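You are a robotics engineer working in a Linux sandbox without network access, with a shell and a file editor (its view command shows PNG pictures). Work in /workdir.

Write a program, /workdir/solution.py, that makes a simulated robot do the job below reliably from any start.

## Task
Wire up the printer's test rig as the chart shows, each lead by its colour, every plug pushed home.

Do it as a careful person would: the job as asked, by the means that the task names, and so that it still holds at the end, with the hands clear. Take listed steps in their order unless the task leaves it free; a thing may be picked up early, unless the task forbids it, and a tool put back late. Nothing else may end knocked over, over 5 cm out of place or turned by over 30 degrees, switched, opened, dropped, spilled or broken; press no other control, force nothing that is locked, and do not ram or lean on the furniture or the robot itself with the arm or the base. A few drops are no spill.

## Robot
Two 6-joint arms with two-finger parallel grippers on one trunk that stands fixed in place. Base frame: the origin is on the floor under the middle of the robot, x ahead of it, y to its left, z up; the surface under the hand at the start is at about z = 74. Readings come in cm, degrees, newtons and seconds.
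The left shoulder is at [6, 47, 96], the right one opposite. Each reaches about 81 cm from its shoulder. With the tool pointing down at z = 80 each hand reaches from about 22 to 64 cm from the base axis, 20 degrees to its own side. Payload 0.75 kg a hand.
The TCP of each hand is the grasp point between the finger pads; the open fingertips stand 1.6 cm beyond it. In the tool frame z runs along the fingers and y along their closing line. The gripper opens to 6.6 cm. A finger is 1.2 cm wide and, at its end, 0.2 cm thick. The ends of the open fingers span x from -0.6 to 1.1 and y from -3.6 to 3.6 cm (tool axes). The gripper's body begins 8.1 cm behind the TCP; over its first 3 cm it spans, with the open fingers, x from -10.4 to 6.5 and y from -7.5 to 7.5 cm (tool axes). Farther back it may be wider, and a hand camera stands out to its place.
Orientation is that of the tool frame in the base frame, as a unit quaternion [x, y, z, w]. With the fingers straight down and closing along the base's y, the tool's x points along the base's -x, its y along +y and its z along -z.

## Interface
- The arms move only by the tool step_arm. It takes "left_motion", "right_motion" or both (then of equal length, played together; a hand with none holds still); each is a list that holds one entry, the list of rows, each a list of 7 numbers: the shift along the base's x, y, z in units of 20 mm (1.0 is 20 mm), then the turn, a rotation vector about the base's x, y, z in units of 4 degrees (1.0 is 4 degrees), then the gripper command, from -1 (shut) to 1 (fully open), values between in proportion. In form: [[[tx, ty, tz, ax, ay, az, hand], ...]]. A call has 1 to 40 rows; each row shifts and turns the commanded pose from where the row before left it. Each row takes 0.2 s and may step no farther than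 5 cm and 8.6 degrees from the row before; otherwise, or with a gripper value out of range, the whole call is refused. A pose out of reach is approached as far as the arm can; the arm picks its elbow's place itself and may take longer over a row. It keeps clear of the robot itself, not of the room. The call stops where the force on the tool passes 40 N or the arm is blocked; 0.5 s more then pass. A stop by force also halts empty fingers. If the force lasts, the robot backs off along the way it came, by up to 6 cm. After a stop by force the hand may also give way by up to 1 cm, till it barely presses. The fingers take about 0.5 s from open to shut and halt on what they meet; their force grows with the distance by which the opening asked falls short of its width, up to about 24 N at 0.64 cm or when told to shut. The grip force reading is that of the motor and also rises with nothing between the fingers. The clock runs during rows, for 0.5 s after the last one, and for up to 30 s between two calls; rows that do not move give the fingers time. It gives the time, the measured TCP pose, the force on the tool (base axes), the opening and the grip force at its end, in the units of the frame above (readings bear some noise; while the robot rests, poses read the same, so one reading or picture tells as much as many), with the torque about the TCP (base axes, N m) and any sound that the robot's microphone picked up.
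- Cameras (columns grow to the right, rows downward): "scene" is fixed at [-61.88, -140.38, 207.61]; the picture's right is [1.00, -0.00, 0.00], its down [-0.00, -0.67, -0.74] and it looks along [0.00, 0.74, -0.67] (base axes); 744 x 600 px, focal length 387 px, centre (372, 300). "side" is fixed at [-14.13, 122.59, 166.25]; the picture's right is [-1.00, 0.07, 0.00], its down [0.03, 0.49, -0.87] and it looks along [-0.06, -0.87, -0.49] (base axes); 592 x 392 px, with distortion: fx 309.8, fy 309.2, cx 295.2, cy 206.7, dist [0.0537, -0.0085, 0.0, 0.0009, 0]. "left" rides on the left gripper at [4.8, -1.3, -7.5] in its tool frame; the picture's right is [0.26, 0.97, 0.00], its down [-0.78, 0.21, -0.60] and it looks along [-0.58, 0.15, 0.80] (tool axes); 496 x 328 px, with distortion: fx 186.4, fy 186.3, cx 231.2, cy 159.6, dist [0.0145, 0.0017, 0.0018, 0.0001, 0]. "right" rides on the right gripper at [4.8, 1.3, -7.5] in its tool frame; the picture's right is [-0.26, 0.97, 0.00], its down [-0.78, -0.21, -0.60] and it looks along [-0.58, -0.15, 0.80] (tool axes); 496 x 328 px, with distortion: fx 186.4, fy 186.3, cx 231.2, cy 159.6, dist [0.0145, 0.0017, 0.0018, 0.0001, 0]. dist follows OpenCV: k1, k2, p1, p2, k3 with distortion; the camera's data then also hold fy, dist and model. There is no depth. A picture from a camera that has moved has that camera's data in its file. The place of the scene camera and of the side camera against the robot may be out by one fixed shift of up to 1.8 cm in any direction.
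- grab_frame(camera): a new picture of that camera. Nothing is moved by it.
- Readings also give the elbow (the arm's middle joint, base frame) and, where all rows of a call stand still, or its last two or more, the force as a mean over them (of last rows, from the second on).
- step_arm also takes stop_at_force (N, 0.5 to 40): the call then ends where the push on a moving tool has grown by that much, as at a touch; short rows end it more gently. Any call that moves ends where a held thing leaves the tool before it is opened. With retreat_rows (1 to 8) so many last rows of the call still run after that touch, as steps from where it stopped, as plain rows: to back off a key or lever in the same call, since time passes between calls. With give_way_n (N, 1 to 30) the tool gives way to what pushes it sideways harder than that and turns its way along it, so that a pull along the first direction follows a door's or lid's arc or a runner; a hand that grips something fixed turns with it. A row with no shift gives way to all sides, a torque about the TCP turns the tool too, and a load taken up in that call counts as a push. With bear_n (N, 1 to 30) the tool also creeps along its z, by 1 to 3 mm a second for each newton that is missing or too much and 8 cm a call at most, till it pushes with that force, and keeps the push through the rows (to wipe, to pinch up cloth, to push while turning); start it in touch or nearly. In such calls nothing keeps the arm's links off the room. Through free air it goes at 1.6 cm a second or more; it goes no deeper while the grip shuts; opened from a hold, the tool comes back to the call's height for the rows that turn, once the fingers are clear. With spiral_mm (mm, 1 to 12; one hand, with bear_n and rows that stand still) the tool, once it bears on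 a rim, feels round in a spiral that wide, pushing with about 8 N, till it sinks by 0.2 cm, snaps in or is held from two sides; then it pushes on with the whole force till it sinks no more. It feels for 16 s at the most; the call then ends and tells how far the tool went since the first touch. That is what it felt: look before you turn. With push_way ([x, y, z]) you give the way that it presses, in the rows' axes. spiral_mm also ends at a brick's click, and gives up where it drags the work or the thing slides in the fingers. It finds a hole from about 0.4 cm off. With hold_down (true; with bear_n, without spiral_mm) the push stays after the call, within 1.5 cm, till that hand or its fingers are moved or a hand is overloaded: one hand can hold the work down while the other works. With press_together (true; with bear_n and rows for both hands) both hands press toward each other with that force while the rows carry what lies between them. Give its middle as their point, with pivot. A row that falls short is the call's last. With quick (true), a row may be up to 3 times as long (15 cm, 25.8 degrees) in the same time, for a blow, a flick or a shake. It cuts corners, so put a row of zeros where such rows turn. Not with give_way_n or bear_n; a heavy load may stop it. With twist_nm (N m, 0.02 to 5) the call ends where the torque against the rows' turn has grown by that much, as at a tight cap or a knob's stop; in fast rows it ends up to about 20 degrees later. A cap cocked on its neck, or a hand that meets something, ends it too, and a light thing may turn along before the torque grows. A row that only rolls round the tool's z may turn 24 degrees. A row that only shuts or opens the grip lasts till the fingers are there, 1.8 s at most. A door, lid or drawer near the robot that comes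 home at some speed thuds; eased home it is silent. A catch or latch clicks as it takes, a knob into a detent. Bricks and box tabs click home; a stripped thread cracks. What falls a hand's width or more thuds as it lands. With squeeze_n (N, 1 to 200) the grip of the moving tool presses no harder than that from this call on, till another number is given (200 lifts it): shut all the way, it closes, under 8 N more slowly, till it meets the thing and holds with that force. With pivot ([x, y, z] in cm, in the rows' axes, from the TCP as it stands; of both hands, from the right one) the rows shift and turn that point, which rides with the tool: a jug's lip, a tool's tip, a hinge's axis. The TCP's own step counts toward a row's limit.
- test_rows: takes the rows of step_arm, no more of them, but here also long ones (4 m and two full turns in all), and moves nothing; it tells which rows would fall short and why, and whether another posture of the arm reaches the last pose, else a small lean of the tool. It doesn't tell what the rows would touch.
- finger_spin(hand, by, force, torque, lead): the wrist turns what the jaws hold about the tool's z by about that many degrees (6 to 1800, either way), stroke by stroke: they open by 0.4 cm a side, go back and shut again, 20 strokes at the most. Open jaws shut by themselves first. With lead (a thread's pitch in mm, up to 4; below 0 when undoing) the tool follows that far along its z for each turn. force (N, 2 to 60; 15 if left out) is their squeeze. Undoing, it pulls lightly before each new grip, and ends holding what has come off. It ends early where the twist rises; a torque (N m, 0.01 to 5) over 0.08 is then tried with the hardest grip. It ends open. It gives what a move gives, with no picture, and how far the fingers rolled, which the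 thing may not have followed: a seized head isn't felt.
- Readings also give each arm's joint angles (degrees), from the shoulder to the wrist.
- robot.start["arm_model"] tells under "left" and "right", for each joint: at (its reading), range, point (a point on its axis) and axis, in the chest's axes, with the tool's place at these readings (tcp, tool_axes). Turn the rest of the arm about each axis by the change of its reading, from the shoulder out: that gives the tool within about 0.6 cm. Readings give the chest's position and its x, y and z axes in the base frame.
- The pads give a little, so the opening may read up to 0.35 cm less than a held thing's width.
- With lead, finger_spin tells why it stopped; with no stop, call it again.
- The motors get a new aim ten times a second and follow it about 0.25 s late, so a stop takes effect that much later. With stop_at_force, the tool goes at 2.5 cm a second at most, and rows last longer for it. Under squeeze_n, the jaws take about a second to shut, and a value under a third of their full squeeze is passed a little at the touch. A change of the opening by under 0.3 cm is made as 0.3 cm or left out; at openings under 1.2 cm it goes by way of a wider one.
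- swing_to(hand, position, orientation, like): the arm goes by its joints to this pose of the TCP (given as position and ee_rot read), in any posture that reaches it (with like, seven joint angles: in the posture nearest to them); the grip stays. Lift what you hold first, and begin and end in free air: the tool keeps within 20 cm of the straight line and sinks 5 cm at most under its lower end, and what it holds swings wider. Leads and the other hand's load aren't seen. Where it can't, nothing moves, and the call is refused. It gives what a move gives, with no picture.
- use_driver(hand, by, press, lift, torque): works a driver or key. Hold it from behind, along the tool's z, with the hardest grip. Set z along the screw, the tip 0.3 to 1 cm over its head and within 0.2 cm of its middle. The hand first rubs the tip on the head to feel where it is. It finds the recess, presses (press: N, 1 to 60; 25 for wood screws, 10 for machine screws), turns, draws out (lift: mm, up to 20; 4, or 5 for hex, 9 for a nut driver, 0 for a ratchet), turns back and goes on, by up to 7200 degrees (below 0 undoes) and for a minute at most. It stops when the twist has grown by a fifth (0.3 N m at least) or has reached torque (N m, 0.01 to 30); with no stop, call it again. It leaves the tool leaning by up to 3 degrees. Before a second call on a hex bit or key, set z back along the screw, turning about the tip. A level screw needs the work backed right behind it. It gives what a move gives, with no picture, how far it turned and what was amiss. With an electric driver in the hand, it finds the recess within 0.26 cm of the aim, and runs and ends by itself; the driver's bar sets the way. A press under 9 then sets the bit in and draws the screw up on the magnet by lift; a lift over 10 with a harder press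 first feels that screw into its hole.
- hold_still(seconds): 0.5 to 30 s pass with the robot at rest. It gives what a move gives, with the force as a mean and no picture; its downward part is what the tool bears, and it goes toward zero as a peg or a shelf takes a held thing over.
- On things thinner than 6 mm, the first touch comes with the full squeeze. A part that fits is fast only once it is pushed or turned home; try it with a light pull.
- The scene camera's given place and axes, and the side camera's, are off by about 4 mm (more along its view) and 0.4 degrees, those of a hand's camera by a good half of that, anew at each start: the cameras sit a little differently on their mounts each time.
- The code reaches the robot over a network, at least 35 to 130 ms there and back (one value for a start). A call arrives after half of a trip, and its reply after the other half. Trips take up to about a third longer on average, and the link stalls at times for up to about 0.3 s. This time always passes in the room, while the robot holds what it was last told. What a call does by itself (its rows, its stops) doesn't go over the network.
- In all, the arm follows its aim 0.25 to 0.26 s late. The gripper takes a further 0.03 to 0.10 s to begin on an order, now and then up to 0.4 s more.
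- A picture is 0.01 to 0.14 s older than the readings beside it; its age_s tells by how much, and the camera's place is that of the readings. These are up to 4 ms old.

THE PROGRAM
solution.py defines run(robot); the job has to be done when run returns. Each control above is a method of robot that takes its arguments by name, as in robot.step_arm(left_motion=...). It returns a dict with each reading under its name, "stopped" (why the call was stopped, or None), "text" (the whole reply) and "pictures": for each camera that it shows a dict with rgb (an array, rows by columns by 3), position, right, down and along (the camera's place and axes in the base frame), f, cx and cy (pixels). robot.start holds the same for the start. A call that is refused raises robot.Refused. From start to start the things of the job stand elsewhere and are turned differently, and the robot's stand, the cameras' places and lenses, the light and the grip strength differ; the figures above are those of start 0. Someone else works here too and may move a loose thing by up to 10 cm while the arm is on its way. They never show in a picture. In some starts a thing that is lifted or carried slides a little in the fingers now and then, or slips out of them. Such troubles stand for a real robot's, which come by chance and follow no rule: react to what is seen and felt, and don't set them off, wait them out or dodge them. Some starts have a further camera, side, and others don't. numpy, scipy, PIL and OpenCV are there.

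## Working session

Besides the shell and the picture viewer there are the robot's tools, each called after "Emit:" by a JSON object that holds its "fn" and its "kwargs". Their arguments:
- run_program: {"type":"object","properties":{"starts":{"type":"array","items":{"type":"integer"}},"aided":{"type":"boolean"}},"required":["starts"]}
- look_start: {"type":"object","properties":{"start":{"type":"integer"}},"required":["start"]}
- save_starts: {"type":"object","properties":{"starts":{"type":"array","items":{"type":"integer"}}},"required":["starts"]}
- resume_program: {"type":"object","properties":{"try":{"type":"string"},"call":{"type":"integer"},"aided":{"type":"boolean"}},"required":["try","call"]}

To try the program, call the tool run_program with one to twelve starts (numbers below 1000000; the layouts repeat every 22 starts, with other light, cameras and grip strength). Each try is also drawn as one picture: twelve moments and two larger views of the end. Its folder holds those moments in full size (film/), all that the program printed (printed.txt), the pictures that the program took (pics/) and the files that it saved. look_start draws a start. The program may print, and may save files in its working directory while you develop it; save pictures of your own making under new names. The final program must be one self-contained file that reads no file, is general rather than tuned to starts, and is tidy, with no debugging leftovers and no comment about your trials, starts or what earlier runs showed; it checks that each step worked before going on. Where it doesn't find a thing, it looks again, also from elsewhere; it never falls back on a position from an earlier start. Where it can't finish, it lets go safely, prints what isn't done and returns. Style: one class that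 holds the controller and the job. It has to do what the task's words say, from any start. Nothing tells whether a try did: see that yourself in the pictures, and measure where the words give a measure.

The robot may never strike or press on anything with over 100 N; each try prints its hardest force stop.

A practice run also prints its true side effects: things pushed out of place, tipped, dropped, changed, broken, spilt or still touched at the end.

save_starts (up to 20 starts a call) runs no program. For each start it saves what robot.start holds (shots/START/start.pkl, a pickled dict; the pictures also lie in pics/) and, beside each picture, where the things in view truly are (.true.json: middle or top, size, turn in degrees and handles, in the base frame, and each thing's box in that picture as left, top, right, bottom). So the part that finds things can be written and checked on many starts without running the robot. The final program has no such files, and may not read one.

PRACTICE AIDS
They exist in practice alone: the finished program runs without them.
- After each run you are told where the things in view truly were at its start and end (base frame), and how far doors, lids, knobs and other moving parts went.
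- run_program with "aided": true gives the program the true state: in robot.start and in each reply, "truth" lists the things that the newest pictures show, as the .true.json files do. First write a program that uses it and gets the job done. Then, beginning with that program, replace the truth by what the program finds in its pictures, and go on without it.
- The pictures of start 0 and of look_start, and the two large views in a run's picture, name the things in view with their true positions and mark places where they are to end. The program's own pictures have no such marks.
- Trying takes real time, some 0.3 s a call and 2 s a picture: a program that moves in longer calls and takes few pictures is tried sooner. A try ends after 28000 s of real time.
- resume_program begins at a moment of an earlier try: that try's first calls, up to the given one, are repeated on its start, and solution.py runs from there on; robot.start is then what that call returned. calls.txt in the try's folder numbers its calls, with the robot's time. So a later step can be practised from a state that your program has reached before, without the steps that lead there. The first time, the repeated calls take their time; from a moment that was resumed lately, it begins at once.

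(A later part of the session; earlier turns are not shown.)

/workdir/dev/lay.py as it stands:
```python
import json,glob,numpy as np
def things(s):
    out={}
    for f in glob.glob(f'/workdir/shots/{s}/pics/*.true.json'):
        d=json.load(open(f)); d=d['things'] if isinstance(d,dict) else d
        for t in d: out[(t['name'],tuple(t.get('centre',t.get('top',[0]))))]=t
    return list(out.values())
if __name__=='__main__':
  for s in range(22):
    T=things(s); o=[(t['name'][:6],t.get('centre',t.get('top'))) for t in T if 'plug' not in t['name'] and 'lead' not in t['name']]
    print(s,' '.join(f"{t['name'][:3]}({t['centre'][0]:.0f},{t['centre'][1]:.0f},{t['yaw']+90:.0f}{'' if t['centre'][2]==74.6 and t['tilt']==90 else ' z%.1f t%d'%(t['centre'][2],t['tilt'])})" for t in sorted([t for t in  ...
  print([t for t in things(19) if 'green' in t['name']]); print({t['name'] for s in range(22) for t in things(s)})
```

```bash
cd /workdir && cat src/f_cls.py src/g_job.py
```

```text
class Wiring:
    """Controls both arms and does the job. A step that fails raises RuntimeError."""

    def __init__(self, robot):
        self.robot, self.reading = robot, robot.start
        self.chest = pose(robot.start['chest position'], np.transpose(robot.start['chest axes']))
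        self.arms = {}
        for index, hand in enumerate(SIDES):
            picture = robot.start['pictures'][hand]
            axes = np.transpose([picture[key] for key in ('right', 'down', 'along')])
            camera = pose(picture['position'], Rotation.from_matrix(axes).as_matrix())
            arm = self.arms[hand] = SimpleNamespace(
                model=robot.start['arm_model'][hand], gap=OPEN, held=None,
                camera=inverse(self.read_pose(hand)) @ camera, bias=np.zeros(6),
                slack=np.zeros(6), errors=4 + 24 * index + np.arange(24))
            arm.rest = self.joints(hand)
            sag = SAG * forward(arm.model, arm.rest)[1][2]
            arm.aim = self.chest @ forward(arm.model, arm.rest + sag)[0]
        self.forget_rig()
        self.seated, self.plugs, self.maps, self.failures = set(), [], {}, Counter()

    # ------------------------------------------------------------ where the hands are

    def forget_rig(self):
        """Reset the Kalman filter over the rig's place and the errors of both arms."""
        arm = np.r_[JOINT_ERROR, SHOULDER_ERROR, TOOL_ERROR, DRIFT]
        self.spread = np.diag(np.r_[4.0, 8.0, 0.4, 1.5 * DEG, arm, arm] ** 2)
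        self.error = np.zeros(len(self.spread))

    def read_pose(self, hand):
        rotation = Rotation.from_quat(self.reading[hand + '_ee_rot']).as_matrix()
        return pose(self.reading[hand + '_position'], rotation)

    def joints(self, hand):
        angles = np.radians(self.reading[hand + '_joint angles'])[JOINTS]
        goal = inverse(self.chest) @ self.read_pose(hand)
        return solve_joints(partial(forward, self.arms[hand].model), goal, angles)[0]

    def estimate(self, hand, angles):
        """The tool's true pose in the rig frame, and how joints and filter state move it."""
        tool, jacobian = forward(self.arms[hand].model, angles)
        tool = moved(self.chest @ tool, -SEARCH_ORIGIN)
        carried = np.eye(6)
        carried[:3, 3:] = np.cross(np.eye(3), tool[:3, 3]).T
        effect = np.zeros((6, len(self.error)))
        effect[:, :4] = carried[:, [0, 1, 2, 5]]
        effect[:, self.arms[hand].errors] = np.c_[
            jacobian, carried, np.kron(np.eye(2), tool[:3, :3]), np.eye(6)]
        return moved(tool, effect @ self.error), jacobian, effect

    def tool(self, hand):
        return self.estimate(hand, self.joints(hand))[0]

    def reaches(self, hand, *goals):
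        """Whether the hand gets to all these poses well within the limits of its joints."""
        for goal in goals:
            angles, solved = solve_joints(partial(self.estimate, hand), goal, self.arms[hand].rest)
            _, shoulder, elbow, forearm, wrist, roll = angles / DEG
            if not (solved and shoulder < 62 and 12 < elbow < 165 and abs(roll) < 168
                    and 10 < wrist * np.cos(forearm * DEG) and 0 < wrist < 115):
                return False
        return True

    # ------------------------------------------------------------ moving

    def rows_to(self, hand, goal, speed=3.0):
        """Rows that take the commanded pose to a goal in the base frame."""
        arm = self.arms[hand]
        twist, arm.aim = twist_to(goal, arm.aim), goal
        count = 1 + int(max(np.linalg.norm(twist[:3]) / speed,
                            np.linalg.norm(twist[3:]) / (8 * DEG)))
        step = np.r_[twist[:3] / 2, twist[3:] / (4 * DEG)] / count
        return [[*step.tolist(), 2 * arm.gap / OPEN - 1]] * count

    def play(self, motions):
        """Run each hand's rows; the hand with fewer rows waits for the other."""
        length = max(map(len, motions.values()))
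        motions = {hand: rows + [[0.0] * 6 + rows[-1][6:]] * (length - len(rows))
                   for hand, rows in motions.items()}
        for first in range(0, length, 40):
            self.reading = self.robot.step_arm(**{
                hand + '_motion': [rows[first:first + 40]] for hand, rows in motions.items()})
            if 'commanded pose is now' in self.reading['text']:
                for hand in motions:
                    self.arms[hand].aim = self.read_pose(hand)
                break

    def move(self, paths, speed=3.0, force=None):
        """Take each hand through its poses, allowing for the sag and friction of its joints.

        With force, the joints are also wound up so that the fingertips push just that way.
        """
        motions, plans = {}, {}
        for hand, path in paths.items():
            arm, rows = self.arms[hand], []
            angles, slack = self.joints(hand), arm.slack
            for goal in path:
                before = angles, slack
                angles, solved = solve_joints(partial(self.estimate, hand), goal, angles)
                if not solved:
                    raise RuntimeError(f'a pose is out of the {hand} hand\'s reach')
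                jacobian = forward(arm.model, angles)[1]
                slack = np.clip(slack + 6 * (angles - before[0]), -DEAD_BAND, DEAD_BAND)
                command = angles + slack + SAG * jacobian[2] + arm.bias
                if force is not None:
                    wrench = np.r_[force, np.cross(goal[:3, 2] * 1.4, force)] / 100
                    command += jacobian.T @ wrench / STIFFNESS
                rows += self.rows_to(hand, self.chest @ forward(arm.model, command)[0], speed)
            motions[hand], plans[hand] = rows, (self.read_pose(hand), *before, angles + slack)
        self.play(motions)
        for hand, (start, angles, slack, wanted) in plans.items():
            arm, now = self.arms[hand], self.joints(hand)
            arm.slack = np.clip(slack + 6 * (now - angles), -DEAD_BAND, DEAD_BAND)
            if force is None and not self.reading['stopped']:
                arm.bias += 0.7 * (wanted - now - arm.slack)
            travel = np.linalg.norm(twist_to(self.read_pose(hand), start) * (1, 1, 1, 15, 15, 15))
            keep, drift = np.exp(-travel / 12), arm.errors[-6:]
            self.error[drift] *= keep
            self.spread[drift] *= keep
            self.spread[:, drift] *= keep
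            self.spread[drift, drift] += (1 - keep ** 2) * DRIFT ** 2
        if self.reading['stopped'] and force is None:
            raise RuntimeError(f'a move was stopped ({self.reading["stopped"]})')

    def settle(self, hand, goal, tolerance, tries=3):
        """Move slowly to a pose, and again while the hand rests farther off than the tolerance."""
        for _ in range(tries):
            self.move({hand: [goal]}, 1.0)
            if (np.abs(twist_to(goal, self.tool(hand))[:3]) < tolerance).all():
                break

    def set_gap(self, hand, gap):
        """Open or shut the fingers, and return the opening that they come to."""
        self.arms[hand].gap = gap
        self.play({hand: self.rows_to(hand, self.arms[hand].aim) * 2})
        return self.reading[hand + '_finger_gap']

    # ------------------------------------------------------------ looking

    def snap(self, hand):
        picture = self.robot.grab_frame(camera=hand)['pictures'][hand]
        rgb = cv2.GaussianBlur(picture['rgb'].astype(np.float32), (0, 0), 0.7)
        gap = self.reading[hand + '_finger_gap']
        hidden = cover(picture, inverse(self.arms[hand].camera), fingers(gap), 4)
        return SimpleNamespace(picture=picture, rgb=rgb, grey=rgb.mean(2), gap=gap, hidden=hidden)

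    def look(self, hand, search=False):
        """Take a hand picture, and correct the hand's pose by the rig's edges in it."""
        view, camera = self.snap(hand), self.arms[hand].camera
        tool, _, effect = self.estimate(hand, self.joints(hand))
        spread = effect @ self.spread @ effect.T + np.diag((DRIFT / 4) ** 2)

        def place(twist):
            return inverse(moved(tool, twist) @ camera)

        guesses = rig_guesses(view, place, spread) if search else [np.zeros(6)]
        fit = max((fit_edges(view.picture, view.grey, place, partial(rig_edges, view), spread,
                             (6, 5, 4, 3, 2, 2), guess) for guess in guesses),
                  key=lambda fit: fit.share ** 2 * fit.count)
        view.fixed = fit.share > 0.88 and fit.count > 90 if search else (
            fit.share > 0.6 and fit.count > 20)
        if view.fixed:
            gain = self.spread @ effect.T @ np.linalg.inv(spread)
            self.error += gain @ fit.twist
            self.spread -= gain @ (spread - fit.spread) @ gain.T
            tool = moved(tool, fit.twist)
        view.fit, view.tool, view.to_camera = fit, tool, inverse(tool @ camera)
        return view

    def calibrate_cameras(self):
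        """Find how each camera sits on its hand, from the open fingers against the bench."""
        twists = {hand: [] for hand in SIDES}
        for y in (14, 19, 24, 29, 22, 16):
            self.move({hand: [hand_pose((-16, y * side, 15), -10 * DEG)]
                       for hand, side in SIDES.items()})
            for hand, arm in self.arms.items():
                fit = fit_mount(self.snap(hand), arm.camera)
                if fit.share > 0.75:
                    twists[hand].append(fit.twist)
            if min(map(len, twists.values())) >= 3:
                break
        for hand, arm in self.arms.items():
            if twists[hand]:
                arm.camera = moved(arm.camera, np.median(twists[hand], 0))

    def find_rig(self):
        """Search until both hands have seen the rig and have confirmed it from nearer by."""
        for x, y, z in ((-14, 0, 20), (-16, 7, 22), (-16, -7, 22), (-10, 3, 17), (-20, 0, 26)):
            self.forget_rig()
            self.move({hand: [hand_pose((x, y + 15 * side, z), 22 * DEG)]
                       for hand, side in SIDES.items()})
            lost = [hand for hand in SIDES if not self.look(hand, search=True).fixed]
            if len(lost) == 2 or not all(self.look(hand, search=True).fixed for hand in lost):
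                continue
            self.move({hand: [self.station(hand, -11, 19, 12, 15)] for hand in SIDES})
            if all(self.look(hand).fit.share > 0.8 for hand in SIDES):
                return
        self.forget_rig()
        raise RuntimeError('the rig is nowhere to be seen')

    def station(self, hand, x, y, z, pitch_degrees):
        """A pose on the hand's own side, with y counted from between the rig and the robot."""
        return hand_pose((x, y * SIDES[hand] + self.error[1] / 2, z), pitch_degrees * DEG)

    # ------------------------------------------------------------ taking stock

    def survey(self, wide=False):
        """Look over the bench: where the loose plugs and cables lie, and which sockets are full."""
        views = []
        for x, ys in ((-17, (6, 18.5, 31)), (-24, (40, 25, 10)), (-12, (12, 25, 38)))[:1 + 2 * wide]:
            for pair in zip(ys, ys[::-1]):
                self.move({hand: [self.station(hand, x, y, 15, 5)] for hand, y in zip(SIDES, pair)})
                views += [self.look(hand) for hand in SIDES]
        found, nearest = [], np.full(MAP.shape[:2], np.inf)
        self.maps = {colour: np.zeros(MAP.shape[:2], np.float32) for colour in CHART}
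        for view in views:
            maps = colour_maps(view)
            aside = np.abs(MAP[..., 1] - inverse(view.to_camera)[1, 3])
            better = (aside < nearest) & (np.abs(maps['blue']) + np.abs(maps['red']) >= 1)
            nearest[better] = aside[better]
            for colour, shows in maps.items():
                self.maps[colour][better] = shows[better]
                if self.free_sockets(colour):
                    found += find_plugs(view, colour, shows)
        self.plugs = []
        for plug in sorted(found, key=lambda plug: -plug.score):
            same = [other.pose for other in self.plugs if other.colour == plug.colour]
            if plug.score > 0.58 and len(same) < len(self.free_sockets(plug.colour)) and all(
                    np.linalg.norm(other[:3, 3] - plug.pose[:3, 3]) > 1.5 for other in same):
                self.plugs.append(plug)

    def free_sockets(self, colour):
        return [socket for socket in CHART[colour] if socket not in self.seated]

    # ------------------------------------------------------------ planning

    def plan(self, plug):
        """The plug's socket, the run of its cable once it is in, and what speaks against it."""
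        others = [other for other in self.plugs if other is not plug]
        partner = next((other.pose for other in others if other.colour == plug.colour), None)
        left, right = CHART[plug.colour]
        cost = 1.0 * self.failures[plug.colour] + 6 * self.hindrance(plug)
        if partner is None:
            socket = min(self.free_sockets(plug.colour),
                         key=lambda socket: abs(SOCKETS[socket][0] - plug.pose[1, 3]))
            partner = at_socket(left if socket == right else right)
            cost += 3.0 if len(self.free_sockets(plug.colour)) == 2 else -0.7
        else:
            side = np.sign((plug.pose - partner)[:3, 3] @ (plug.pose + partner)[:3, 1])
            socket = left if side > 0 else right
            cost += np.interp((SOCKETS[socket][0] - partner[1, 3]) * side, (0, 2.5, 5), (8, 3, 0))
        path = cable_path(at_socket(socket), partner)
        buried = [(burial(path, other.pose), other) for other in others
                  if other.colour != plug.colour]
        return SimpleNamespace(plug=plug, socket=socket, partner=partner, path=path, buried=buried,
                               cost=cost + sum(depth for depth, _ in buried))

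    def hindrance(self, plug):
        """How much lies on a plug or where the fingers must go; 0 if it is free."""
        foreign = [shows for colour, shows in self.maps.items() if colour != plug.colour]
        beside = sum(clutter([self.maps[plug.colour]], plug.pose, (-0.8, 0.6), across)
                     for across in ((1.3, 1.6), (-1.6, -1.3)))
        return 3 * clutter(foreign, plug.pose, (-1.3, 1.6), (-1.2, 1.2)) + 0.2 * beside

    def grip_for(self, start, *goals):
        """A hand and a pitch with which a plug can be taken from one pose to the others."""
        middle = np.mean([frame[1, 3] for frame in (start, *goals)]) - self.error[1]
        for hand in sorted(SIDES, key=lambda hand: -SIDES[hand] * middle):
            for pitch in np.radians((25, 20, 30, 15, 35, 40, 10)):
                tools = [frame @ grip_pose(pitch) for frame in (*goals, start)]
                if self.reaches(hand, *tools, moved(tools[-1], (-1, 0, 6))):
                    return hand, pitch
        return None

    def grip_into(self, start, socket):
        return self.grip_for(start, at_socket(socket), moved(at_socket(socket, -3), (0, 0, 2)))

    # ------------------------------------------------------------ handling plugs

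    def pick_up(self, hand, plug, pitch):
        """Grip a plug after two close looks at it, and return the width held."""
        arm, other = self.arms[hand], 'left' if hand == 'right' else 'right'
        grip = grip_pose(pitch)
        above = lying(plug.pose[:3, 3], heading(plug.pose)) @ moved(grip, (-0.3, 0, 5.5))
        arm.gap = 3.6
        self.move({other: [self.station(other, -17, 33, 15, 5)],
                   hand: [moved(above, (0, 0, 2)), above]})
        view = self.look(hand)
        near = [seen for seen in find_plugs(view, plug.colour, colour_maps(view)[plug.colour])
                if np.linalg.norm((seen.pose - plug.pose)[:3, 3]) < 1.2
                and seen.pose[:3, 0] @ plug.pose[:3, 0] > 0.8]
        if not near:
            raise RuntimeError(f'the {plug.colour} plug is not where it was seen')
        fit = fit_plug(view, plug.colour, max(near, key=lambda seen: seen.score).pose, RESTING)
        arm.gap = 3.0
        self.move({hand: [moved(upright(fit.pose) @ grip, (0, 0, 2.2))]}, 1.5)
        fit = fit_plug(self.look(hand), plug.colour, fit.pose, fit.spread + np.diag(DRIFT ** 2))
        if fit.share < 0.5:
            raise RuntimeError(f'the {plug.colour} plug has moved')
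        arm.gap = 2.4
        self.settle(hand, moved(upright(fit.pose) @ grip, (0, 0, 1.4)), (0.2, 0.15, 0.3))
        self.settle(hand, upright(fit.pose) @ grip, (0.2, 0.2, 0.12), 2)
        arm.held = gripped(inverse(self.tool(hand)) @ fit.pose)
        return self.set_gap(hand, 0.0)

    def carry(self, hand, goal):
        """Draw the held plug back, lift it over the other leads and lower it to a pose."""
        to_tool = inverse(self.arms[hand].held)
        start = self.tool(hand) @ self.arms[hand].held @ pose((-1.0, 0, 0))
        path = [moved(start, (0, 0, 0.5))] + [
            moved(frame, (0, 0, CARRY_HEIGHT - frame[2, 3])) for frame in (start, goal)] + [goal]
        self.move({hand: [frame @ to_tool for frame in path]}, 2.0)

    def check_held(self, hand, colour):
        """Measure anew how the plug sits in the fingers, in which it may have slid."""
        arm, view = self.arms[hand], self.look(hand)
        parts = fingers(view.gap)
        if colour != 'black':  # only the finger on the camera's side hides a bright plug
            parts = [part for part in parts if part[0, 1] * arm.camera[1, 3] > 0]
        view.hidden = cover(view.picture, inverse(arm.camera), parts, 2)
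        guess = view.tool @ arm.held
        fit = fit_plug(view, colour, guess, HELD, (6, 5, 4, 3, 2, 2))
        if fit.share < 0.5:
            raise RuntimeError(f'the {colour} plug does not sit right in the fingers')
        arm.held = inverse(view.tool) @ fit.pose

    def plug_in(self, hand, colour, socket):
        """Line the held plug up, feel its tip into the socket and push until it clicks."""
        arm = self.arms[hand]

        def goal(depth, offset=(0, 0)):
            return moved(at_socket(socket, depth), (0, *offset)) @ inverse(arm.held)

        def depth():
            return (self.tool(hand) - goal(0))[0, 3]

        self.carry(hand, at_socket(socket, -2.6))
        for offset in ((0, 0), (0, 0), (0, 0.2), (0, -0.2), (0.2, 0), (-0.2, 0)):
            self.move({hand: [goal(-1.7, offset)]}, 1.0)
            self.check_held(hand, colour)
            for gap in (1.1, 0.65, 0.3):
                self.move({hand: [goal(-gap, offset)]}, 1.0)
            self.move({hand: [goal(0.45, offset)]}, 0.4, (2.0, 0, 0))
            if depth() < 0.15:
                continue
            for newtons in (10, 18, 24, 30):
                self.move({hand: [goal(None, offset)] * 3}, 1.0, (newtons, 0, 0))
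                if 'snap' in str(self.reading.get('heard')):
                    self.move({hand: [self.tool(hand)]}, 1.0, (1.0, 0, 0))
                    return
                if depth() < 0.3:
                    break
            self.move({hand: [self.tool(hand)]}, 1.0, (0, 0, 0))
        raise RuntimeError(f'the {colour} plug does not go into {socket}')

    def lay_down(self, hand, spot):
        self.carry(hand, moved(spot, (0, 0, 0.8)))
        self.move({hand: [moved(spot, (0, 0, 0.1)) @ inverse(self.arms[hand].held)]}, 1.0)
        self.let_go(hand)

    def let_go(self, hand):
        """Open just enough, and draw the fingers up and away."""
        arm = self.arms[hand]
        if arm.gap < 2.4:
            self.set_gap(hand, 2.4)
        arm.held, tool = None, self.tool(hand)
        self.move({hand: [moved(tool, (-1.0, 0, max(10 - tool[2, 3], 0)))]}, 1.5)
        arm.gap = OPEN

    def free_spot(self, job, avoid=()):
        """A clear place to lay a plug, from which it can be plugged in, and the grip to get there."""
        plug, spots = job.plug, []
        side = 1 if job.socket == CHART[plug.colour][0] else -1
        for x, y in product(np.arange(-17, -6, 2.0), plug.pose[1, 3] + np.arange(-18, 19, 1.5)):
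            spot = lying((x, y))
            way, span = (np.linalg.norm((spot - end)[:2, 3]) for end in (plug.pose, job.partner))
            cost = (20 * clutter(self.maps.values(), spot, (-2.5, 2.5), (-2, 2)) + 0.08 * way
                    + sum(burial(path, spot) for path in avoid)
                    + np.interp((y - job.partner[1, 3]) * side, (0, 4), (3, 0)))
            if way > 3 and span < 26 and abs(y) < 35:
                spots.append((cost, spot))
        for _, spot in sorted(spots, key=lambda entry: entry[0]):
            grip = self.grip_into(spot, job.socket) and self.grip_for(plug.pose, spot)
            if grip:
                return spot, grip
        raise RuntimeError(f'there is no place to move the {plug.colour} plug to')

    # ------------------------------------------------------------ the job

    def take_step(self, job):
        """Plug one plug in, or move it to where the other hand can take it."""
        spot, grip = None, self.grip_into(job.plug.pose, job.socket)
        if grip is None:
            spot, grip = self.free_spot(job)
        hand, pitch = grip
        try:
            width = self.pick_up(hand, job.plug, pitch)
            if not 1.33 < width < 1.68:
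                raise RuntimeError(f'the fingers did not close on the {job.plug.colour} plug')
            if spot is None:
                try:
                    self.plug_in(hand, job.plug.colour, job.socket)
                except RuntimeError:
                    self.lay_down(hand, job.plug.pose)
                    raise
                self.seated.add(job.socket)
            else:
                self.lay_down(hand, spot)
        finally:
            self.let_go(hand)

    def run(self):
        self.calibrate_cameras()
        self.find_rig()
        for _ in range(ROUNDS):
            self.survey()
            if not any(map(self.free_sockets, CHART)):
                break
            if not self.plugs:
                self.survey(wide=True)
            if not self.plugs:
                break
            job = min(map(self.plan, self.plugs), key=lambda job: job.cost)
            try:
                self.take_step(job)
            except RuntimeError as trouble:
                self.failures[job.plug.colour] += 1
                print(f'Setback: {trouble}.')
```

```bash
cd /workdir && cat dev/spy.py dev/e9.py dev/mk.sh dev/sum.sh dev/job.sh dev/lib.py dev/show.py; ls runs | tail -30
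```

```text
import pickle as _pickle, sys as _sys, zlib as _zlib
np.set_printoptions(precision=2, suppress=True, linewidth=200)
_U = np.r_[1, 1, 1, DEG, DEG, DEG]
_fit_plug = fit_plug
def fit_plug(view, colour, guess, *a, **k):
    f = _fit_plug(view, colour, guess, *a, **k); who = _sys._getframe(1).f_code.co_name
    view.rec['plugs'].append((colour, f.pose, f.share, who, guess))
    if who in ('pick_up', 'check_held'): print(f"       {who} {colour} {f.share:.2f} {f.count} tw {f.twist/_U} at {_p(f.pose)}")
    return f
def _p(F): return f"{F[:3,3]} ypr {Rotation.from_matrix(F[:3,:3]).as_euler('ZYX',degrees=True).round(1)}"
class Spy(Wiring):
    def __init__(s, robot):
        s.log = []; s.moves = []; s.calls = 0; s.truth = robot.start.get('truth'); s.job = None
        class R:
            def __getattr__(_, k):
                f = getattr(robot, k)
                if k in ('start', 'Refused'): return f
                def g(**kw):
                    r = f(**kw); s.calls += 1; s.truth = r.get('truth') or s.truth; return r
                return g
        super().__init__(R())
    def look(s, hand, *a, **k):
        v = super().look(hand, *a, **k); f = v.fit; tag = _sys._getframe(1).f_code.co_name
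        v.rec = dict(tag=tag, cam=hand, pic={k: v.picture[k] for k in v.picture.keys()}, tool=v.tool, camera=s.arms[hand].camera.copy(), gap=v.gap, fit=vars(f), truth=s.truth, error=s.error.copy(), plugs=[], held=s.arms[hand].held, call=s.calls, seated=set(s.seated))
        s.log.append(v.rec)
        if tag != 'survey' or not v.fixed: print(f"     [{len(s.log)-1}] {tag} {hand[0]} fit {f.share:.2f} {f.count} {f.twist/_U}")
        return v
    def play(s, motions, **k):
        super().play(motions, **k); fr = _sys._getframe(1); force = fr.f_locals.get('force'); who = fr.f_back.f_back.f_code.co_name if fr.f_code.co_name == 'move' else 'gap'
        for h in motions:
            a = s.arms[h]; q = s.joints(h); s.moves.append(dict(h=h, who=who, force=force, q=q, c=solve_joints(partial(forward, a.model), inverse(s.chest) @ a.aim, q)[0], J=forward(a.model, q)[1], W=np.r_[s.reading[h + '_wrist_force'], s.reading[h + '_moment']], bias=a.bias.copy(), call=s.calls, rows=len(motions[h]), t=s.reading['t'], held=a.held is not None))
        x = [l for l in s.reading['text'].split('\n') if not l.startswith(('left_', 'right_', 'right j', 'left j', 'chest', 't:', 'stops so'))]
        if x: print('      !!', [l[:130] for l in x])
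    def move(s, paths, speed=3.0, force=None):
        try: super().move(paths, speed, force)
        finally:
            who = _sys._getframe(1).f_code.co_name
            for h, p in paths.items():
                if len(paths) > 1: break
                e = twist_to(s.tool(h), p[-1]) / _U; H = s.arms[h].held; x = ''
                if H is not None and s.job and who in ('plug_in', 'settle'):
                    x = f"tip {apply(s.tool(h) @ H, (TIP[s.job.plug.colour][:,0].max(), 0, 0)) - (0, SOCKETS[s.job.socket][0], SOCKET_HEIGHT)}"
                print(f"         {who} F{force and force[0]} err {e[:3]} {e[3:].round(1)} f {s.reading[h+'_wrist_force']} g {s.reading[h+'_finger_gap']} {x}")
    def set_gap(s, hand, gap):
        g = super().set_gap(hand, gap); print('       gap', gap, g); return g
    def survey(s, *a, **k):
        super().survey(*a, **k)
        print(f"S [{len(s.log)-1}] call {s.calls} t {s.reading['t']:.0f}", ' '.join(f"{p.colour[:3]}({p.pose[0,3]:.0f},{p.pose[1,3]:.0f},{heading(p.pose)/DEG:.0f}|{p.score*100:.0f})" for p in sorted(s.plugs, key=lambda p: -p.pose[1, 3])))
    def take_step(s, job, *a, **k):
        s.job = job; print(f"J {job.plug.colour} {job.plug.pose[:2,3]} -> {job.socket} cost {job.cost:.1f} hind {s.hindrance(job.plug):.2f}"); return super().take_step(job, *a, **k)
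    def pick_up(s, hand, plug, pitch, *a, **k):
        print(f"  pick {hand} pitch {pitch/DEG:.0f}"); return super().pick_up(hand, plug, pitch, *a, **k)
    def lay_down(s, hand, spot, *a, **k):
        print(f"L lay down {_p(spot)}"); return super().lay_down(hand, spot, *a, **k)
    def save(s):
        _pickle.dump(s.moves, open('moves.pkl', 'wb'))
        _pickle.dump(s.log, open('log.pkl', 'wb')); _pickle.dump({k: v for k, v in s.robot.start.items() if k != 'pictures'}, open('start.pkl', 'wb'))
def run(robot):
    w = Spy(robot)
    try: w.run()
    finally:
        w.save(); print('END seated', len(w.seated), 'failures', dict(w.failures), 't', w.reading['t']); print(' ' * 2500)
#!/bin/bash
cd /workdir && cat src/[a-y]_*.py dev/spy.py dev/$1.py > solution.py && python3 -m py_compile solution.py
#!/bin/bash
for r in "$@"; do echo "== $r"; grep -E "^(J|L|Setb|END|Not|Trace|[A-Za-z]*Error)|^S \[|!!.*stopped" /workdir/runs/$r/printed.txt | sed -E 's/^S (\[[0-9]+\]) call ([0-9]+).*/\1c\2/; s/  */ /g; s/ypr.*//; s/Setback: (the )?/ ✗ /; s/; the commanded.*//; s/lay down//; s/([0-9]\.[0-9])[0-9]/\1/g' | awk '/^\[/{printf "\n%d ", ++k} {printf "%s ", $0} END{print ""}' | cut -c1-230; done
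#!/bin/bash
# job.sh run n : print the n-th job's log
awk -v n=$2 '/^J /{k++} k==n' /workdir/runs/$1/printed.txt | sed 's/  */ /g; s/FNone //' | cut -c1-170
import glob,pickle,time,sys,warnings,json
for f in sorted(glob.glob('/workdir/src/[a-e]_*.py')): exec(compile(open(f).read(),f,'exec'))
from mont import mont
np.set_printoptions(precision=2,suppress=True,linewidth=190)
def load(run): return pickle.load(open(f'/workdir/runs/{run}/log.pkl','rb'))
def shot(s): return pickle.load(open(f'/workdir/shots/{s}/start.pkl','rb'))
def tp(r,h): return pose(r[h+'_position'],Rotation.from_quat(r[h+'_ee_rot']).as_matrix())
def NOM(h): s=SIDES[h]; return pose([4.77,-1.28*s,-7.53],turn('ZXZ',(-90-15*s)*DEG,36.6*DEG,np.pi))
def gray(pic): return cv2.GaussianBlur(pic['rgb'].astype(np.float32).mean(2),(0,0),.7)
def dots(pic,px,sc=2,col=(0,255,255),im=None):
    if im is None: im=cv2.resize(pic['rgb'],None,fx=sc,fy=sc,interpolation=cv2.INTER_CUBIC)
    for q in px: cv2.circle(im,np.int32((q+.5)*sc),1,col,-1)
    return im
def views(sel=lambda r,k,l:True):
    import os
    CAL=pickle.load(open('/workdir/dev/cal.pkl','rb')); D=pickle.load(open('/workdir/dev/err.pkl','rb')); U=np.r_[1,1,1,DEG,DEG,DEG]
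    for r in sorted({k[0] for k in CAL}):
        L=load(r); st=pickle.load(open(f'/workdir/runs/{r}/start.pkl','rb')); ch=pose(st['chest position'],np.transpose(st['chest axes']))
        sd=np.r_[np.array([.5,.3,.3,1.6,1.1,2.2])*DEG,U*[.05,.05,.15,.15,.15,.15],.3,.2,.05]; ft=lambda R,J: np.c_[J,np.kron(np.eye(2),R[:3,:3]),np.eye(6)[:,:3]]*sd; co={}
        for h in SIDES:
            V=D[r,h]
            if len(V)<4: continue
            F=np.vstack([ft(v['R'],v['J']) for v in V]); K=F@F.T+np.kron(np.eye(len(V)),np.diag((U*[.03,.03,.03,.07,.1,.07])**2))
            for i,v in enumerate(V): K[6*i:6*i+6,6*i:6*i+6]+=v['P']*2
            co[h]=F.T@np.linalg.solve(K,np.concatenate([v['e'] for v in V]))
        for k,l in enumerate(L):
            h=l['cam']
            if h not in co or not sel(r,k,l): continue
            X,T,O=CAL[r,k]; R,J=forward(st['arm_model'][h],l['q']); R=moved(ch@R,-O); T=moved(R,ft(R,J)@co[h]); P=[]
            for t in l['truth']:
                if 'plug' in t['name']:
                    c=t['name'].split()[0]; F=pose(np.array(t['centre'])-O,turn('Z',(t['yaw']+90)*DEG))@pose((1.2-t['size'][2]/2,0,0)); P.append((c,F))
            yield SimpleNamespace(run=r,k=k,tag=l['tag'],hand=h,picture=l['pic'],rgb=cv2.GaussianBlur(l['pic']['rgb'].astype(np.float32),(0,0),.7),grey=gray(l['pic']),hidden=cover(l['pic'],inverse(X),fingers(l['gap']),4),gap=l['gap'],tool=T,to_camera=inverse(T@X),truth=P,camera=X)
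def plugcrop(v,c,F,half=36,sc=4,parts=None):
    p0=project(v.picture,apply(v.to_camera@F,[(-.3,0,0)]))[0].round().astype(int)-half
    im=cv2.warpAffine(v.picture['rgb'],np.float32([[sc,0,(-p0[0]+.5)*sc-.5],[0,sc,(-p0[1]+.5)*sc-.5]]),(2*half*sc,)*2,flags=cv2.INTER_CUBIC)
    for parts,col in (([BODY,SLEEVE,STUB,TIP[c]],(255,0,255)),([BODY,SLEEVE,STUB],(0,255,255))):
        for q in outline(v.picture,v.to_camera@F,parts)[1]: cv2.circle(im,np.int32((q-p0+.5)*sc),1,col,-1)
    return np.ascontiguousarray(im[::-1,::-1])
def mkview(l,grow=4):
    pic=l['pic']; rgb=cv2.GaussianBlur(pic['rgb'].astype(np.float32),(0,0),.7)
    return SimpleNamespace(picture=pic,rgb=rgb,grey=rgb.mean(2),gap=l['gap'],hidden=cover(pic,inverse(l['camera']),fingers(l['gap']),grow),tool=l['tool'],camera=l['camera'],to_camera=inverse(l['tool']@l['camera']))
U=np.r_[1,1,1,DEG,DEG,DEG]
def runs(pat):
    import os
    return [os.path.basename(d) for d in sorted(glob.glob('/workdir/runs/'+pat))]
from lib import *
log=load(sys.argv[1]); cols,sc=int(sys.argv[2]),float(sys.argv[3]); idx=eval(sys.argv[4]); crop=list(map(int,sys.argv[5].split(','))) if len(sys.argv)>5 else None; ims=[]
for i in idx:
    l=log[i]; im=cv2.resize(l['pic']['rgb'],None,fx=sc,fy=sc,interpolation=cv2.INTER_CUBIC); P=[p for p in l['plugs'] if p[3]!='find_plugs']
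    if P and sc>1:
        p=max(P,key=lambda p:p[2])
        for q in outline(l['pic'],inverse(l['tool']@l['camera'])@p[1],[BODY,SLEEVE,TIP[p[0]]],3)[1]: cv2.circle(im,np.int32((q+.5)*sc),0 if sc<2 else 1,(0,255,255),-1)
    im=im[::-1,::-1]
    if crop: im=im[int(crop[1]*sc):int(crop[3]*sc),int(crop[0]*sc):int(crop[2]*sc)]
    ims.append(im)
mont(ims,cols,'/workdir/v/a.png',[f"{i} {log[i]['tag']}" for i in idx])
003_start5
004_start1
004_start13
004_start16
005_start5
006_start5
007_start5
008_start5
008_start6
009_start5
010_start1
010_start10
010_start11
010_start13
010_start19
010_start7
011_start12
011_start14
011_start17
011_start18
011_start2
011_start4
011_start6
011_start8
012_start2
012_start5
013_start0
013_start2
013_start3
013_start7
```

```bash
cd /workdir && dev/sum.sh 013_start0 013_start2 013_start3 013_start7; cd dev && python3 lay.py
```

```text
== 013_start0

1 [9]c24 J green [-13.0 -15.1] -> E MOTOR cost 0.0 hind 0.0 L  [-13.0 -15.1 0.6 ]   ✗ green plug does not go into E MOTOR. 
2 [23]c83 J green [-12.5 -15.4] -> E MOTOR cost 1.0 hind 0.0 
3 [32]c111 J black [-4.6 8.1] -> POWER cost 1.2 hind 0.0 
4 [42]c148 J black [-5.1 14.2] -> 24 V SUPPLY cost 1.8 hind 0.0 
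5 [51]c178 J yellow [-7.0 -4.5] -> FAN cost 3.1 hind 0.1 
6 [60]c207 J yellow [-11.8 -4.9] -> FAN PORT cost 1.7 hind 0.0 
7 [69]c235 J green [ -1.6 -16.9] -> E cost 1.6 hind 0.2  !! ['stopped in row 3 (right hand): the force on the tool passed its limit at 47 N (the readings are from after the stop); the commande']  ✗ a move was stopped (stopped in r
8 [76]c248 J green [ -1.6 -16.9] -> E cost 2.3 hind 0.1  !! ['stopped in row 3 (right hand): the force on the tool passed its limit at 50 N (the readings are from after the stop); the commande']  ✗ a move was stopped (stopped in r
9 [83]c261 J green [ -1.6 -16.9] -> E cost 3.2 hind 0.1  !! ['stopped in row 3 (right hand): the force on the tool passed its limit at 51 N (the readings are from after the stop); the commande']  ✗ a move was stopped (stopped in r
10 [90]c274 J green [ -1.6 -16.9] -> E cost 4.1 hind 0.1  !! ['stopped in row 3 (right hand): the force on the tool passed its limit at 48 N (the readings are from after the stop); the commande']  ✗ a move was stopped (stopped in 
11 [97]c287 J green [ -1.6 -16.9] -> E cost 5.2 hind 0.1  !! ['stopped in row 3 (right hand): the force on the tool passed its limit at 46 N (the readings are from after the stop); the commande']  ✗ a move was stopped (stopped in 
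12 [104]c300 J blue [-2.8 28.6] -> X cost 4.5 hind 0.7 L  [-2.8 28.6 0.6 ]   ✗ blue plug does not sit right in the fingers. 
13 [113]c326 J red [ -5.5 -28.3] -> HEAT cost 6.0 hind 1.0  !! ['heard: snap', 'stopped in row 7 (right hand): the force on the tool passed its limit at 40 N (the readings are from after the stop); the commande'] 
14 [122]c354 J red [ -6.1 -28.2] -> HEATER cost -0.7 hind 0.0 
15 [131]c381 J green [ -2.0 -15.0] -> E cost 5.5 hind 0.0 L  [-7. -3.0 0.6 ]   !! ['stopped in row 1 (right hand): the force on the tool passed its limit at 40 N (the readings are from after the stop); the commande']  ✗ a move was
16 [139]c404 J blue [-3.2 28.9] -> X MOTOR cost 8.2 hind 0.7  ✗ blue plug has moved. END seated 7 failures {'green': 7, 'blue': 2} t 418.7 
== 013_start2

1 [9]c24 J black [-8.5 11.1] -> POWER cost 0.0 hind 0.0 
2 [18]c53 J green [-10.6 -14.1] -> E MOTOR cost 0.0 hind 0.0 
3 [27]c81 J blue [-6.6 26.0] -> X cost 0.1 hind 0.0 
4 [37]c115 J black [-5.9 16.9] -> 24 V SUPPLY cost 0.3 hind 0.0 
5 [46]c142 J blue [-4.9 31.8] -> X MOTOR cost -0.1 hind 0.1 
6 [56]c179 J green [-8.1 -7.1] -> E cost 1.5 hind 0.0 L  [-8.1 -7.1 0.6 ]   ✗ green plug does not go into E. 
7 [70]c238 J red [ -7.1 -21.8] -> HEAT cost 2.0 hind 0.0  !! ['heard: snap', 'stopped in row 6 (right hand): the arm was blocked 
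8 [79]c266 J red [ -9.4 -25.8] -> HEATER cost 1.8 hind 0.0 
9 [88]c294 J yellow [-9.4 -1.1] -> FAN cost 1.1 hind 0.1 
10 [97]c325 J yellow [-11.0 -1.8 ] -> FAN PORT cost 1.1 hind 0.0  !! ['heard: snap', 'stopped in row 7 (right hand): the arm was blocked 
11 [106]c353 J green [-6.2 -7.4] -> E cost 3.3 hind 0.5  ✗ green plug is not where it was seen. 
12 [113]c365 J green [-6.2 -7.4] -> E cost 4.3 hind 0.5  ✗ green plug is not where it was seen. 
13 [120]c377 J green [-6.2 -7.3] -> E cost 5.7 hind 0.5  ✗ green plug is not where it was seen. 
14 [127]c389 J green [-6.1 -7.3] -> E cost 6.0 hind 0.4  ✗ green plug is not where it was seen. 
15 [134]c401 J green [-6.1 -7.4] -> E cost 7.4 hind 0.5  ✗ green plug is not where it was seen. 
16 [141]c413 J green [-6.1 -7.4] -> E cost 8.8 hind 0.5  ✗ green plug is not where it was seen. END seated 9 failures {'green': 7} t 451.0 
== 013_start3

1 [9]c24 J green [-12.9 -5.5] -> E MOTOR cost 0.0 hind 0.0 
2 [18]c52 J green [-12.2 0.4] -> E cost -0.6 hind 0.0  !! ['heard: snap', 'stopped in row 6 (left hand): the arm was blocked 
3 [27]c80 J red [-12.7 -23.9] -> HEAT cost 0.0 hind 0.0 L  [-13. -10.4 0.6 ]  
4 [35]c101 J red [-10.3 -27.8] -> HEATER cost 0.0 hind 0.0 
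5 [44]c129 J red [-13.7 -8.0] -> HEAT cost -0.7 hind 0.0 L  [-9. -8.0 0.6 ]  
6 [52]c151 J red [-8.8 -7.8] -> HEAT cost -0.7 hind 0.0 L  [-15. -1.8 0.6 ]  
7 [60]c172 J yellow [-6.2 1.3] -> FAN cost 0.0 hind 0.0 L  [-7. -6.1 0.6 ]  
8 [68]c195 J yellow [-6.2 -5.9] -> FAN cost 0.0 hind 0.0 L  [-9. -8.9 0.6 ]  
9 [76]c217 J red [-14.5 -2.7] -> HEAT cost -0.5 hind 0.0 L  [-11. 0.2 0.6 ]  
10 [84]c239 J red [-9.0 -1.6 ] -> HEAT cost 0.1 hind 0.0  !! ['heard: snap', 'stopped in row 7 (left hand): the arm was blocked 
11 [95]c280 J black [-3.7 12.1] -> POWER cost 0.3 hind 0.0 
12 [104]c308 J yellow [-7.1 -8.4] -> FAN cost 0.9 hind 0.1 L  [-17. -2.4 0.6 ]  
13 [112]c330 J black [-3.1 17.0] -> 24 V SUPPLY cost 1.2 hind 0.0 
14 [121]c357 J yellow [-13.6 -0.9] -> FAN cost 0.2 hind 0.0  ✗ yellow plug is not where it was seen. 
15 [128]c369 J blue [-11.0 20.8] -> X cost 3.6 hind 0.3 
16 [137]c396 J blue [-9.3 26.4] -> X MOTOR cost 1.6 hind 0.0 END seated 8 failures {'yellow': 1} t 443.3 
== 013_start7

1 [9]c24 J green [-13.5 -14.5] -> E MOTOR cost 0.0 hind 0.0  !! ['heard: snap', 'stopped in row 7 (right hand): the arm was blocked 
2 [18]c55 J red [ -4.5 -25.1] -> HEAT cost 0.6 hind 0.0 L  [ -9. -14.6 0.6 ]  
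3 [26]c76 J red [ -3.6 -29.6] -> HEATER cost 0.0 hind 0.0 
4 [35]c107 J black [-5.4 10.6 ] -> 24 V SUPPLY cost 0.7 hind 0.0 
5 [44]c136 J red [ -7.5 -13.8] -> HEAT cost 1.1 hind 0.0 L  [-11. -10.8 0.6 ]  
6 [52]c157 J yellow [-7.1 -3.3] -> FAN cost 0.3 hind 0.0 L  [ -7. -10.8 0.6 ]  
7 [60]c180 J red [-10.9 -10.1] -> HEAT cost -0.1 hind 0.0 L  [ -9. -14.6 0.6 ]  
8 [68]c201 J green [-13.2 -5.6] -> E cost 1.1 hind 0.0 L  [-13.2 -5.6 0.5]   ✗ green plug does not go into E. 
9 [82]c260 J green [-13.1 -5.5 ] -> E cost 0.3 hind 0.0  !! ['stopped in row 3 (left hand): the arm was blocked  !! ['heard: snap', 'stopped in row 12 (left hand): the arm was blocked 
10 [91]c292 J yellow [-6.7 -7.3 ] -> FAN cost 0.1 hind 0.0 L  [-11. -8.8 0.6]  
11 [99]c313 J yellow [-10.5 -8.7] -> FAN cost 0.1 hind 0.0 L  [-15. -8.7 0.6 ]  
12 [107]c334 J yellow [-14.5 -8.6] -> FAN cost 0.0 hind 0.0 L  [-9. -8.6 0.6 ]  
13 [115]c356 J yellow [-9.3 -7.7] -> FAN cost 0.1 hind 0.0 L  [-15. -9.2 0.6 ]  
14 [123]c378 J yellow [-14.3 -8.8] -> FAN cost 0.1 hind 0.0 L  [-9. -8.8 0.6 ]   !! ['stopped in row 7 (left hand): the held thing left the tool  ✗ a move was stopped (stopped in row 7 (left hand): the held thing left the tool 
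15 [131]c397 J red [ -3.1 -10.5] -> HEAT cost 0.3 hind 0.0 L  [-9. -9.0 0.6 ]  
16 [139]c421 J red [-8.7 -9.0] -> HEAT cost 0.3 hind 0.0 L  [ -7. -12.0 0.6 ]  END seated 4 failures {'green': 1, 'yellow': 1} t 460.4 
0 blu(50,36,11) blu(51,31,11) bla(46,15,31) bla(49,10,31) yel(43,1,30 z74.6 t88) yel(46,-3,32) gre(43,-9,-31 z74.6 t89) gre(40,-13,-31 z74.6 t88) red(48,-26,9) red(49,-31,9)
1 blu(35,21,30) blu(38,17,30) bla(41,9,20) bla(43,5,17) yel(42,-3,-5) yel(42,-8,-5) gre(40,-17,-33) gre(37,-21,-33) red(41,-33,11) red(42,-38,11)
2 blu(40,38,15) blu(42,33,15) bla(41,23,-10) bla(40,18,-10) yel(40,9,19) yel(41,4,20 z74.6 t89) gre(39,-2,-14) gre(38,-7,-17) red(41,-15,-30) red(39,-20,-30)
3 blu(43,33,-3) blu(42,28,-3) bla(50,24,-5) bla(50,19,-6) yel(45,13,25) yel(47,9,25) gre(40,6,2) gre(40,2,2) red(41,-17,24) red(43,-21,24)
4 blu(47,33,30) blu(49,29,32) bla(48,21,-11) bla(47,16,-11) yel(50,8,3) yel(51,3,3) gre(49,-7,17) red(39,-12,-12) gre(50,-12,17) red(38,-17,-13)
5 blu(47,32,-35) blu(44,28,-36) bla(44,17,29) bla(47,13,29) yel(45,6,14) yel(46,1,14) gre(44,-5,1) gre(44,-10,1) red(48,-22,-21) red(46,-27,-21)
6 blu(37,28,-36) blu(34,24,-36) bla(40,14,-36) bla(37,10,-34 z74.6 t88) yel(45,8,-30) yel(43,4,-27) gre(49,3,18) gre(51,-2,18) red(42,-20,-39) red(38,-23,-39)
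7 blu(45,45,-17) blu(44,40,-17) bla(48,23,22) bla(50,18,22) yel(47,13,-6 z74.6 t87) yel(47,8,-6) gre(38,2,23) gre(40,-2,23) red(49,-13,11) red(50,-18,11)
8 blu(46,28,-24) blu(44,24,-25) bla(38,12,10) bla(39,7,10) yel(47,7,38) yel(50,3,38) gre(46,-5,-8 z74.6 t88) gre(46,-10,-5) red(47,-19,17) red(48,-24,17)
9 blu(44,35,23) blu(47,31,26) bla(44,26,-5 z74.6 t87) bla(44,22,-3) yel(46,9,-2) yel(46,4,-2) gre(38,1,-6) gre(38,-4,-6) red(47,-13,16) red(48,-17,16)
10 blu(38,21,-31) blu(35,17,-35 z74.6 t87) bla(46,12,-34) bla(44,7,-31) yel(47,-1,-16) yel(46,-6,-16) gre(44,-14,31) gre(45,-17,37 z74.6 t88) red(51,-23,0) red(50,-28,-4)
11 blu(49,27,17) bla(42,25,35 z74.6 t91) blu(50,22,17) bla(44,21,34) yel(43,7,18) yel(43,5,30) gre(50,-5,-16) gre(49,-10,-17) red(43,-13,17) red(44,-18,17)
12 blu(43,19,6) blu(44,14,6) bla(41,6,45 z74.6 t87) bla(44,2,41) yel(42,-4,-24) yel(40,-7,-26 z74.6 t88) gre(42,-18,-8) gre(41,-23,-9) red(40,-28,-27 z74.6 t89) red(39,-32,-27)
13 blu(48,33,-10) blu(48,28,-10) bla(38,13,16) bla(39,8,18 z74.6 t87) yel(46,6,18) yel(48,2,20) gre(43,-5,-39 z74.6 t88) gre(40,-9,-36) red(46,-25,-24) red(44,-30,-24)
14 blu(44,35,29) blu(46,31,29) bla(40,18,14) yel(48,17,-8) bla(41,13,14) yel(47,12,-8) gre(43,3,-7) gre(43,-2,-7) red(50,-14,-6) red(49,-18,-6)
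15 blu(44,36,22) blu(46,31,22) bla(44,26,9) bla(44,21,6) yel(44,13,-21) yel(40,9,-20) gre(45,-0,-26) gre(43,-5,-26) red(50,-12,-15) red(49,-17,-15)
16 blu(51,28,4) blu(51,23,3) bla(41,6,-3) bla(41,2,-6) yel(48,1,-15) yel(47,-4,-13) gre(40,-5,29) gre(43,-10,29) red(40,-16,15) red(41,-21,15)
17 blu(51,20,-4) bla(42,16,27) blu(50,15,-4) bla(44,11,27) yel(48,7,17) yel(49,2,17) gre(43,-6,-8) gre(42,-11,-8) red(50,-23,-19) red(48,-28,-20)
18 blu(49,28,14) blu(51,23,14) bla(49,13,32) bla(52,8,32) yel(46,6,22) yel(47,1,23) gre(49,-12,11) gre(50,-16,11) red(50,-24,10) red(51,-29,9)
19 blu(51,26,-37) blu(48,22,-37) bla(39,7,-20) yel(46,6,-24) bla(37,2,-21) yel(44,1,-24) gre(45,-6,-69 z74.8 t89) gre(45,-9,0 z74.8 t90) red(44,-18,-29) red(42,-22,-28)
20 blu(39,29,-18) blu(37,24,-18) bla(46,16,4) bla(46,12,4) yel(43,6,23) yel(45,1,23) gre(49,-14,15) red(40,-17,24) gre(51,-19,15) red(42,-22,24)
21 blu(47,28,-25) blu(45,23,-25) bla(42,15,20) bla(44,10,20) yel(44,2,-1) yel(44,-3,-1) gre(48,-13,-23) gre(46,-18,-23) red(50,-24,6) red(50,-28,6)
[{'name': 'green lead', 'centre': [33.9, -9.9, 75.6], 'corners': [[25.7, -11.6, 76.1], [25.7, -11.6, 76.1], [43.0, -9.6, 74.8], [42.6, -6.8, 74.8]], 'top_z': 78.6, 'box': [42, -13, 103, 86]}, {'name': 'green plug', 'centre': [44.9, -5.9, 74.8], 'size': [1.6, 1.2, 3.3], 'yaw': -159.0, 'tilt': 89, 'foot_top_z': [74.0, 75.6], 'box': [101, 86, 116, 105]}, {'name': 'green plug', 'centre': [45.4, -9.2, 74.8], 'size': [1.6, 1.2, 3.3], 'yaw': -90.0, 'tilt': 90, 'foot_top_z': [74.0, 75.6], 'box': [81, 84, 97, 106]}]
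{'green plug', 'blue lead', 'red plug', 'green lead', 'star nut', 'wiring chart', 'blue plug', 'yellow plug', 'red lead', 'thumb nut', 'black lead', 'yellow lead', 'black plug'}
```

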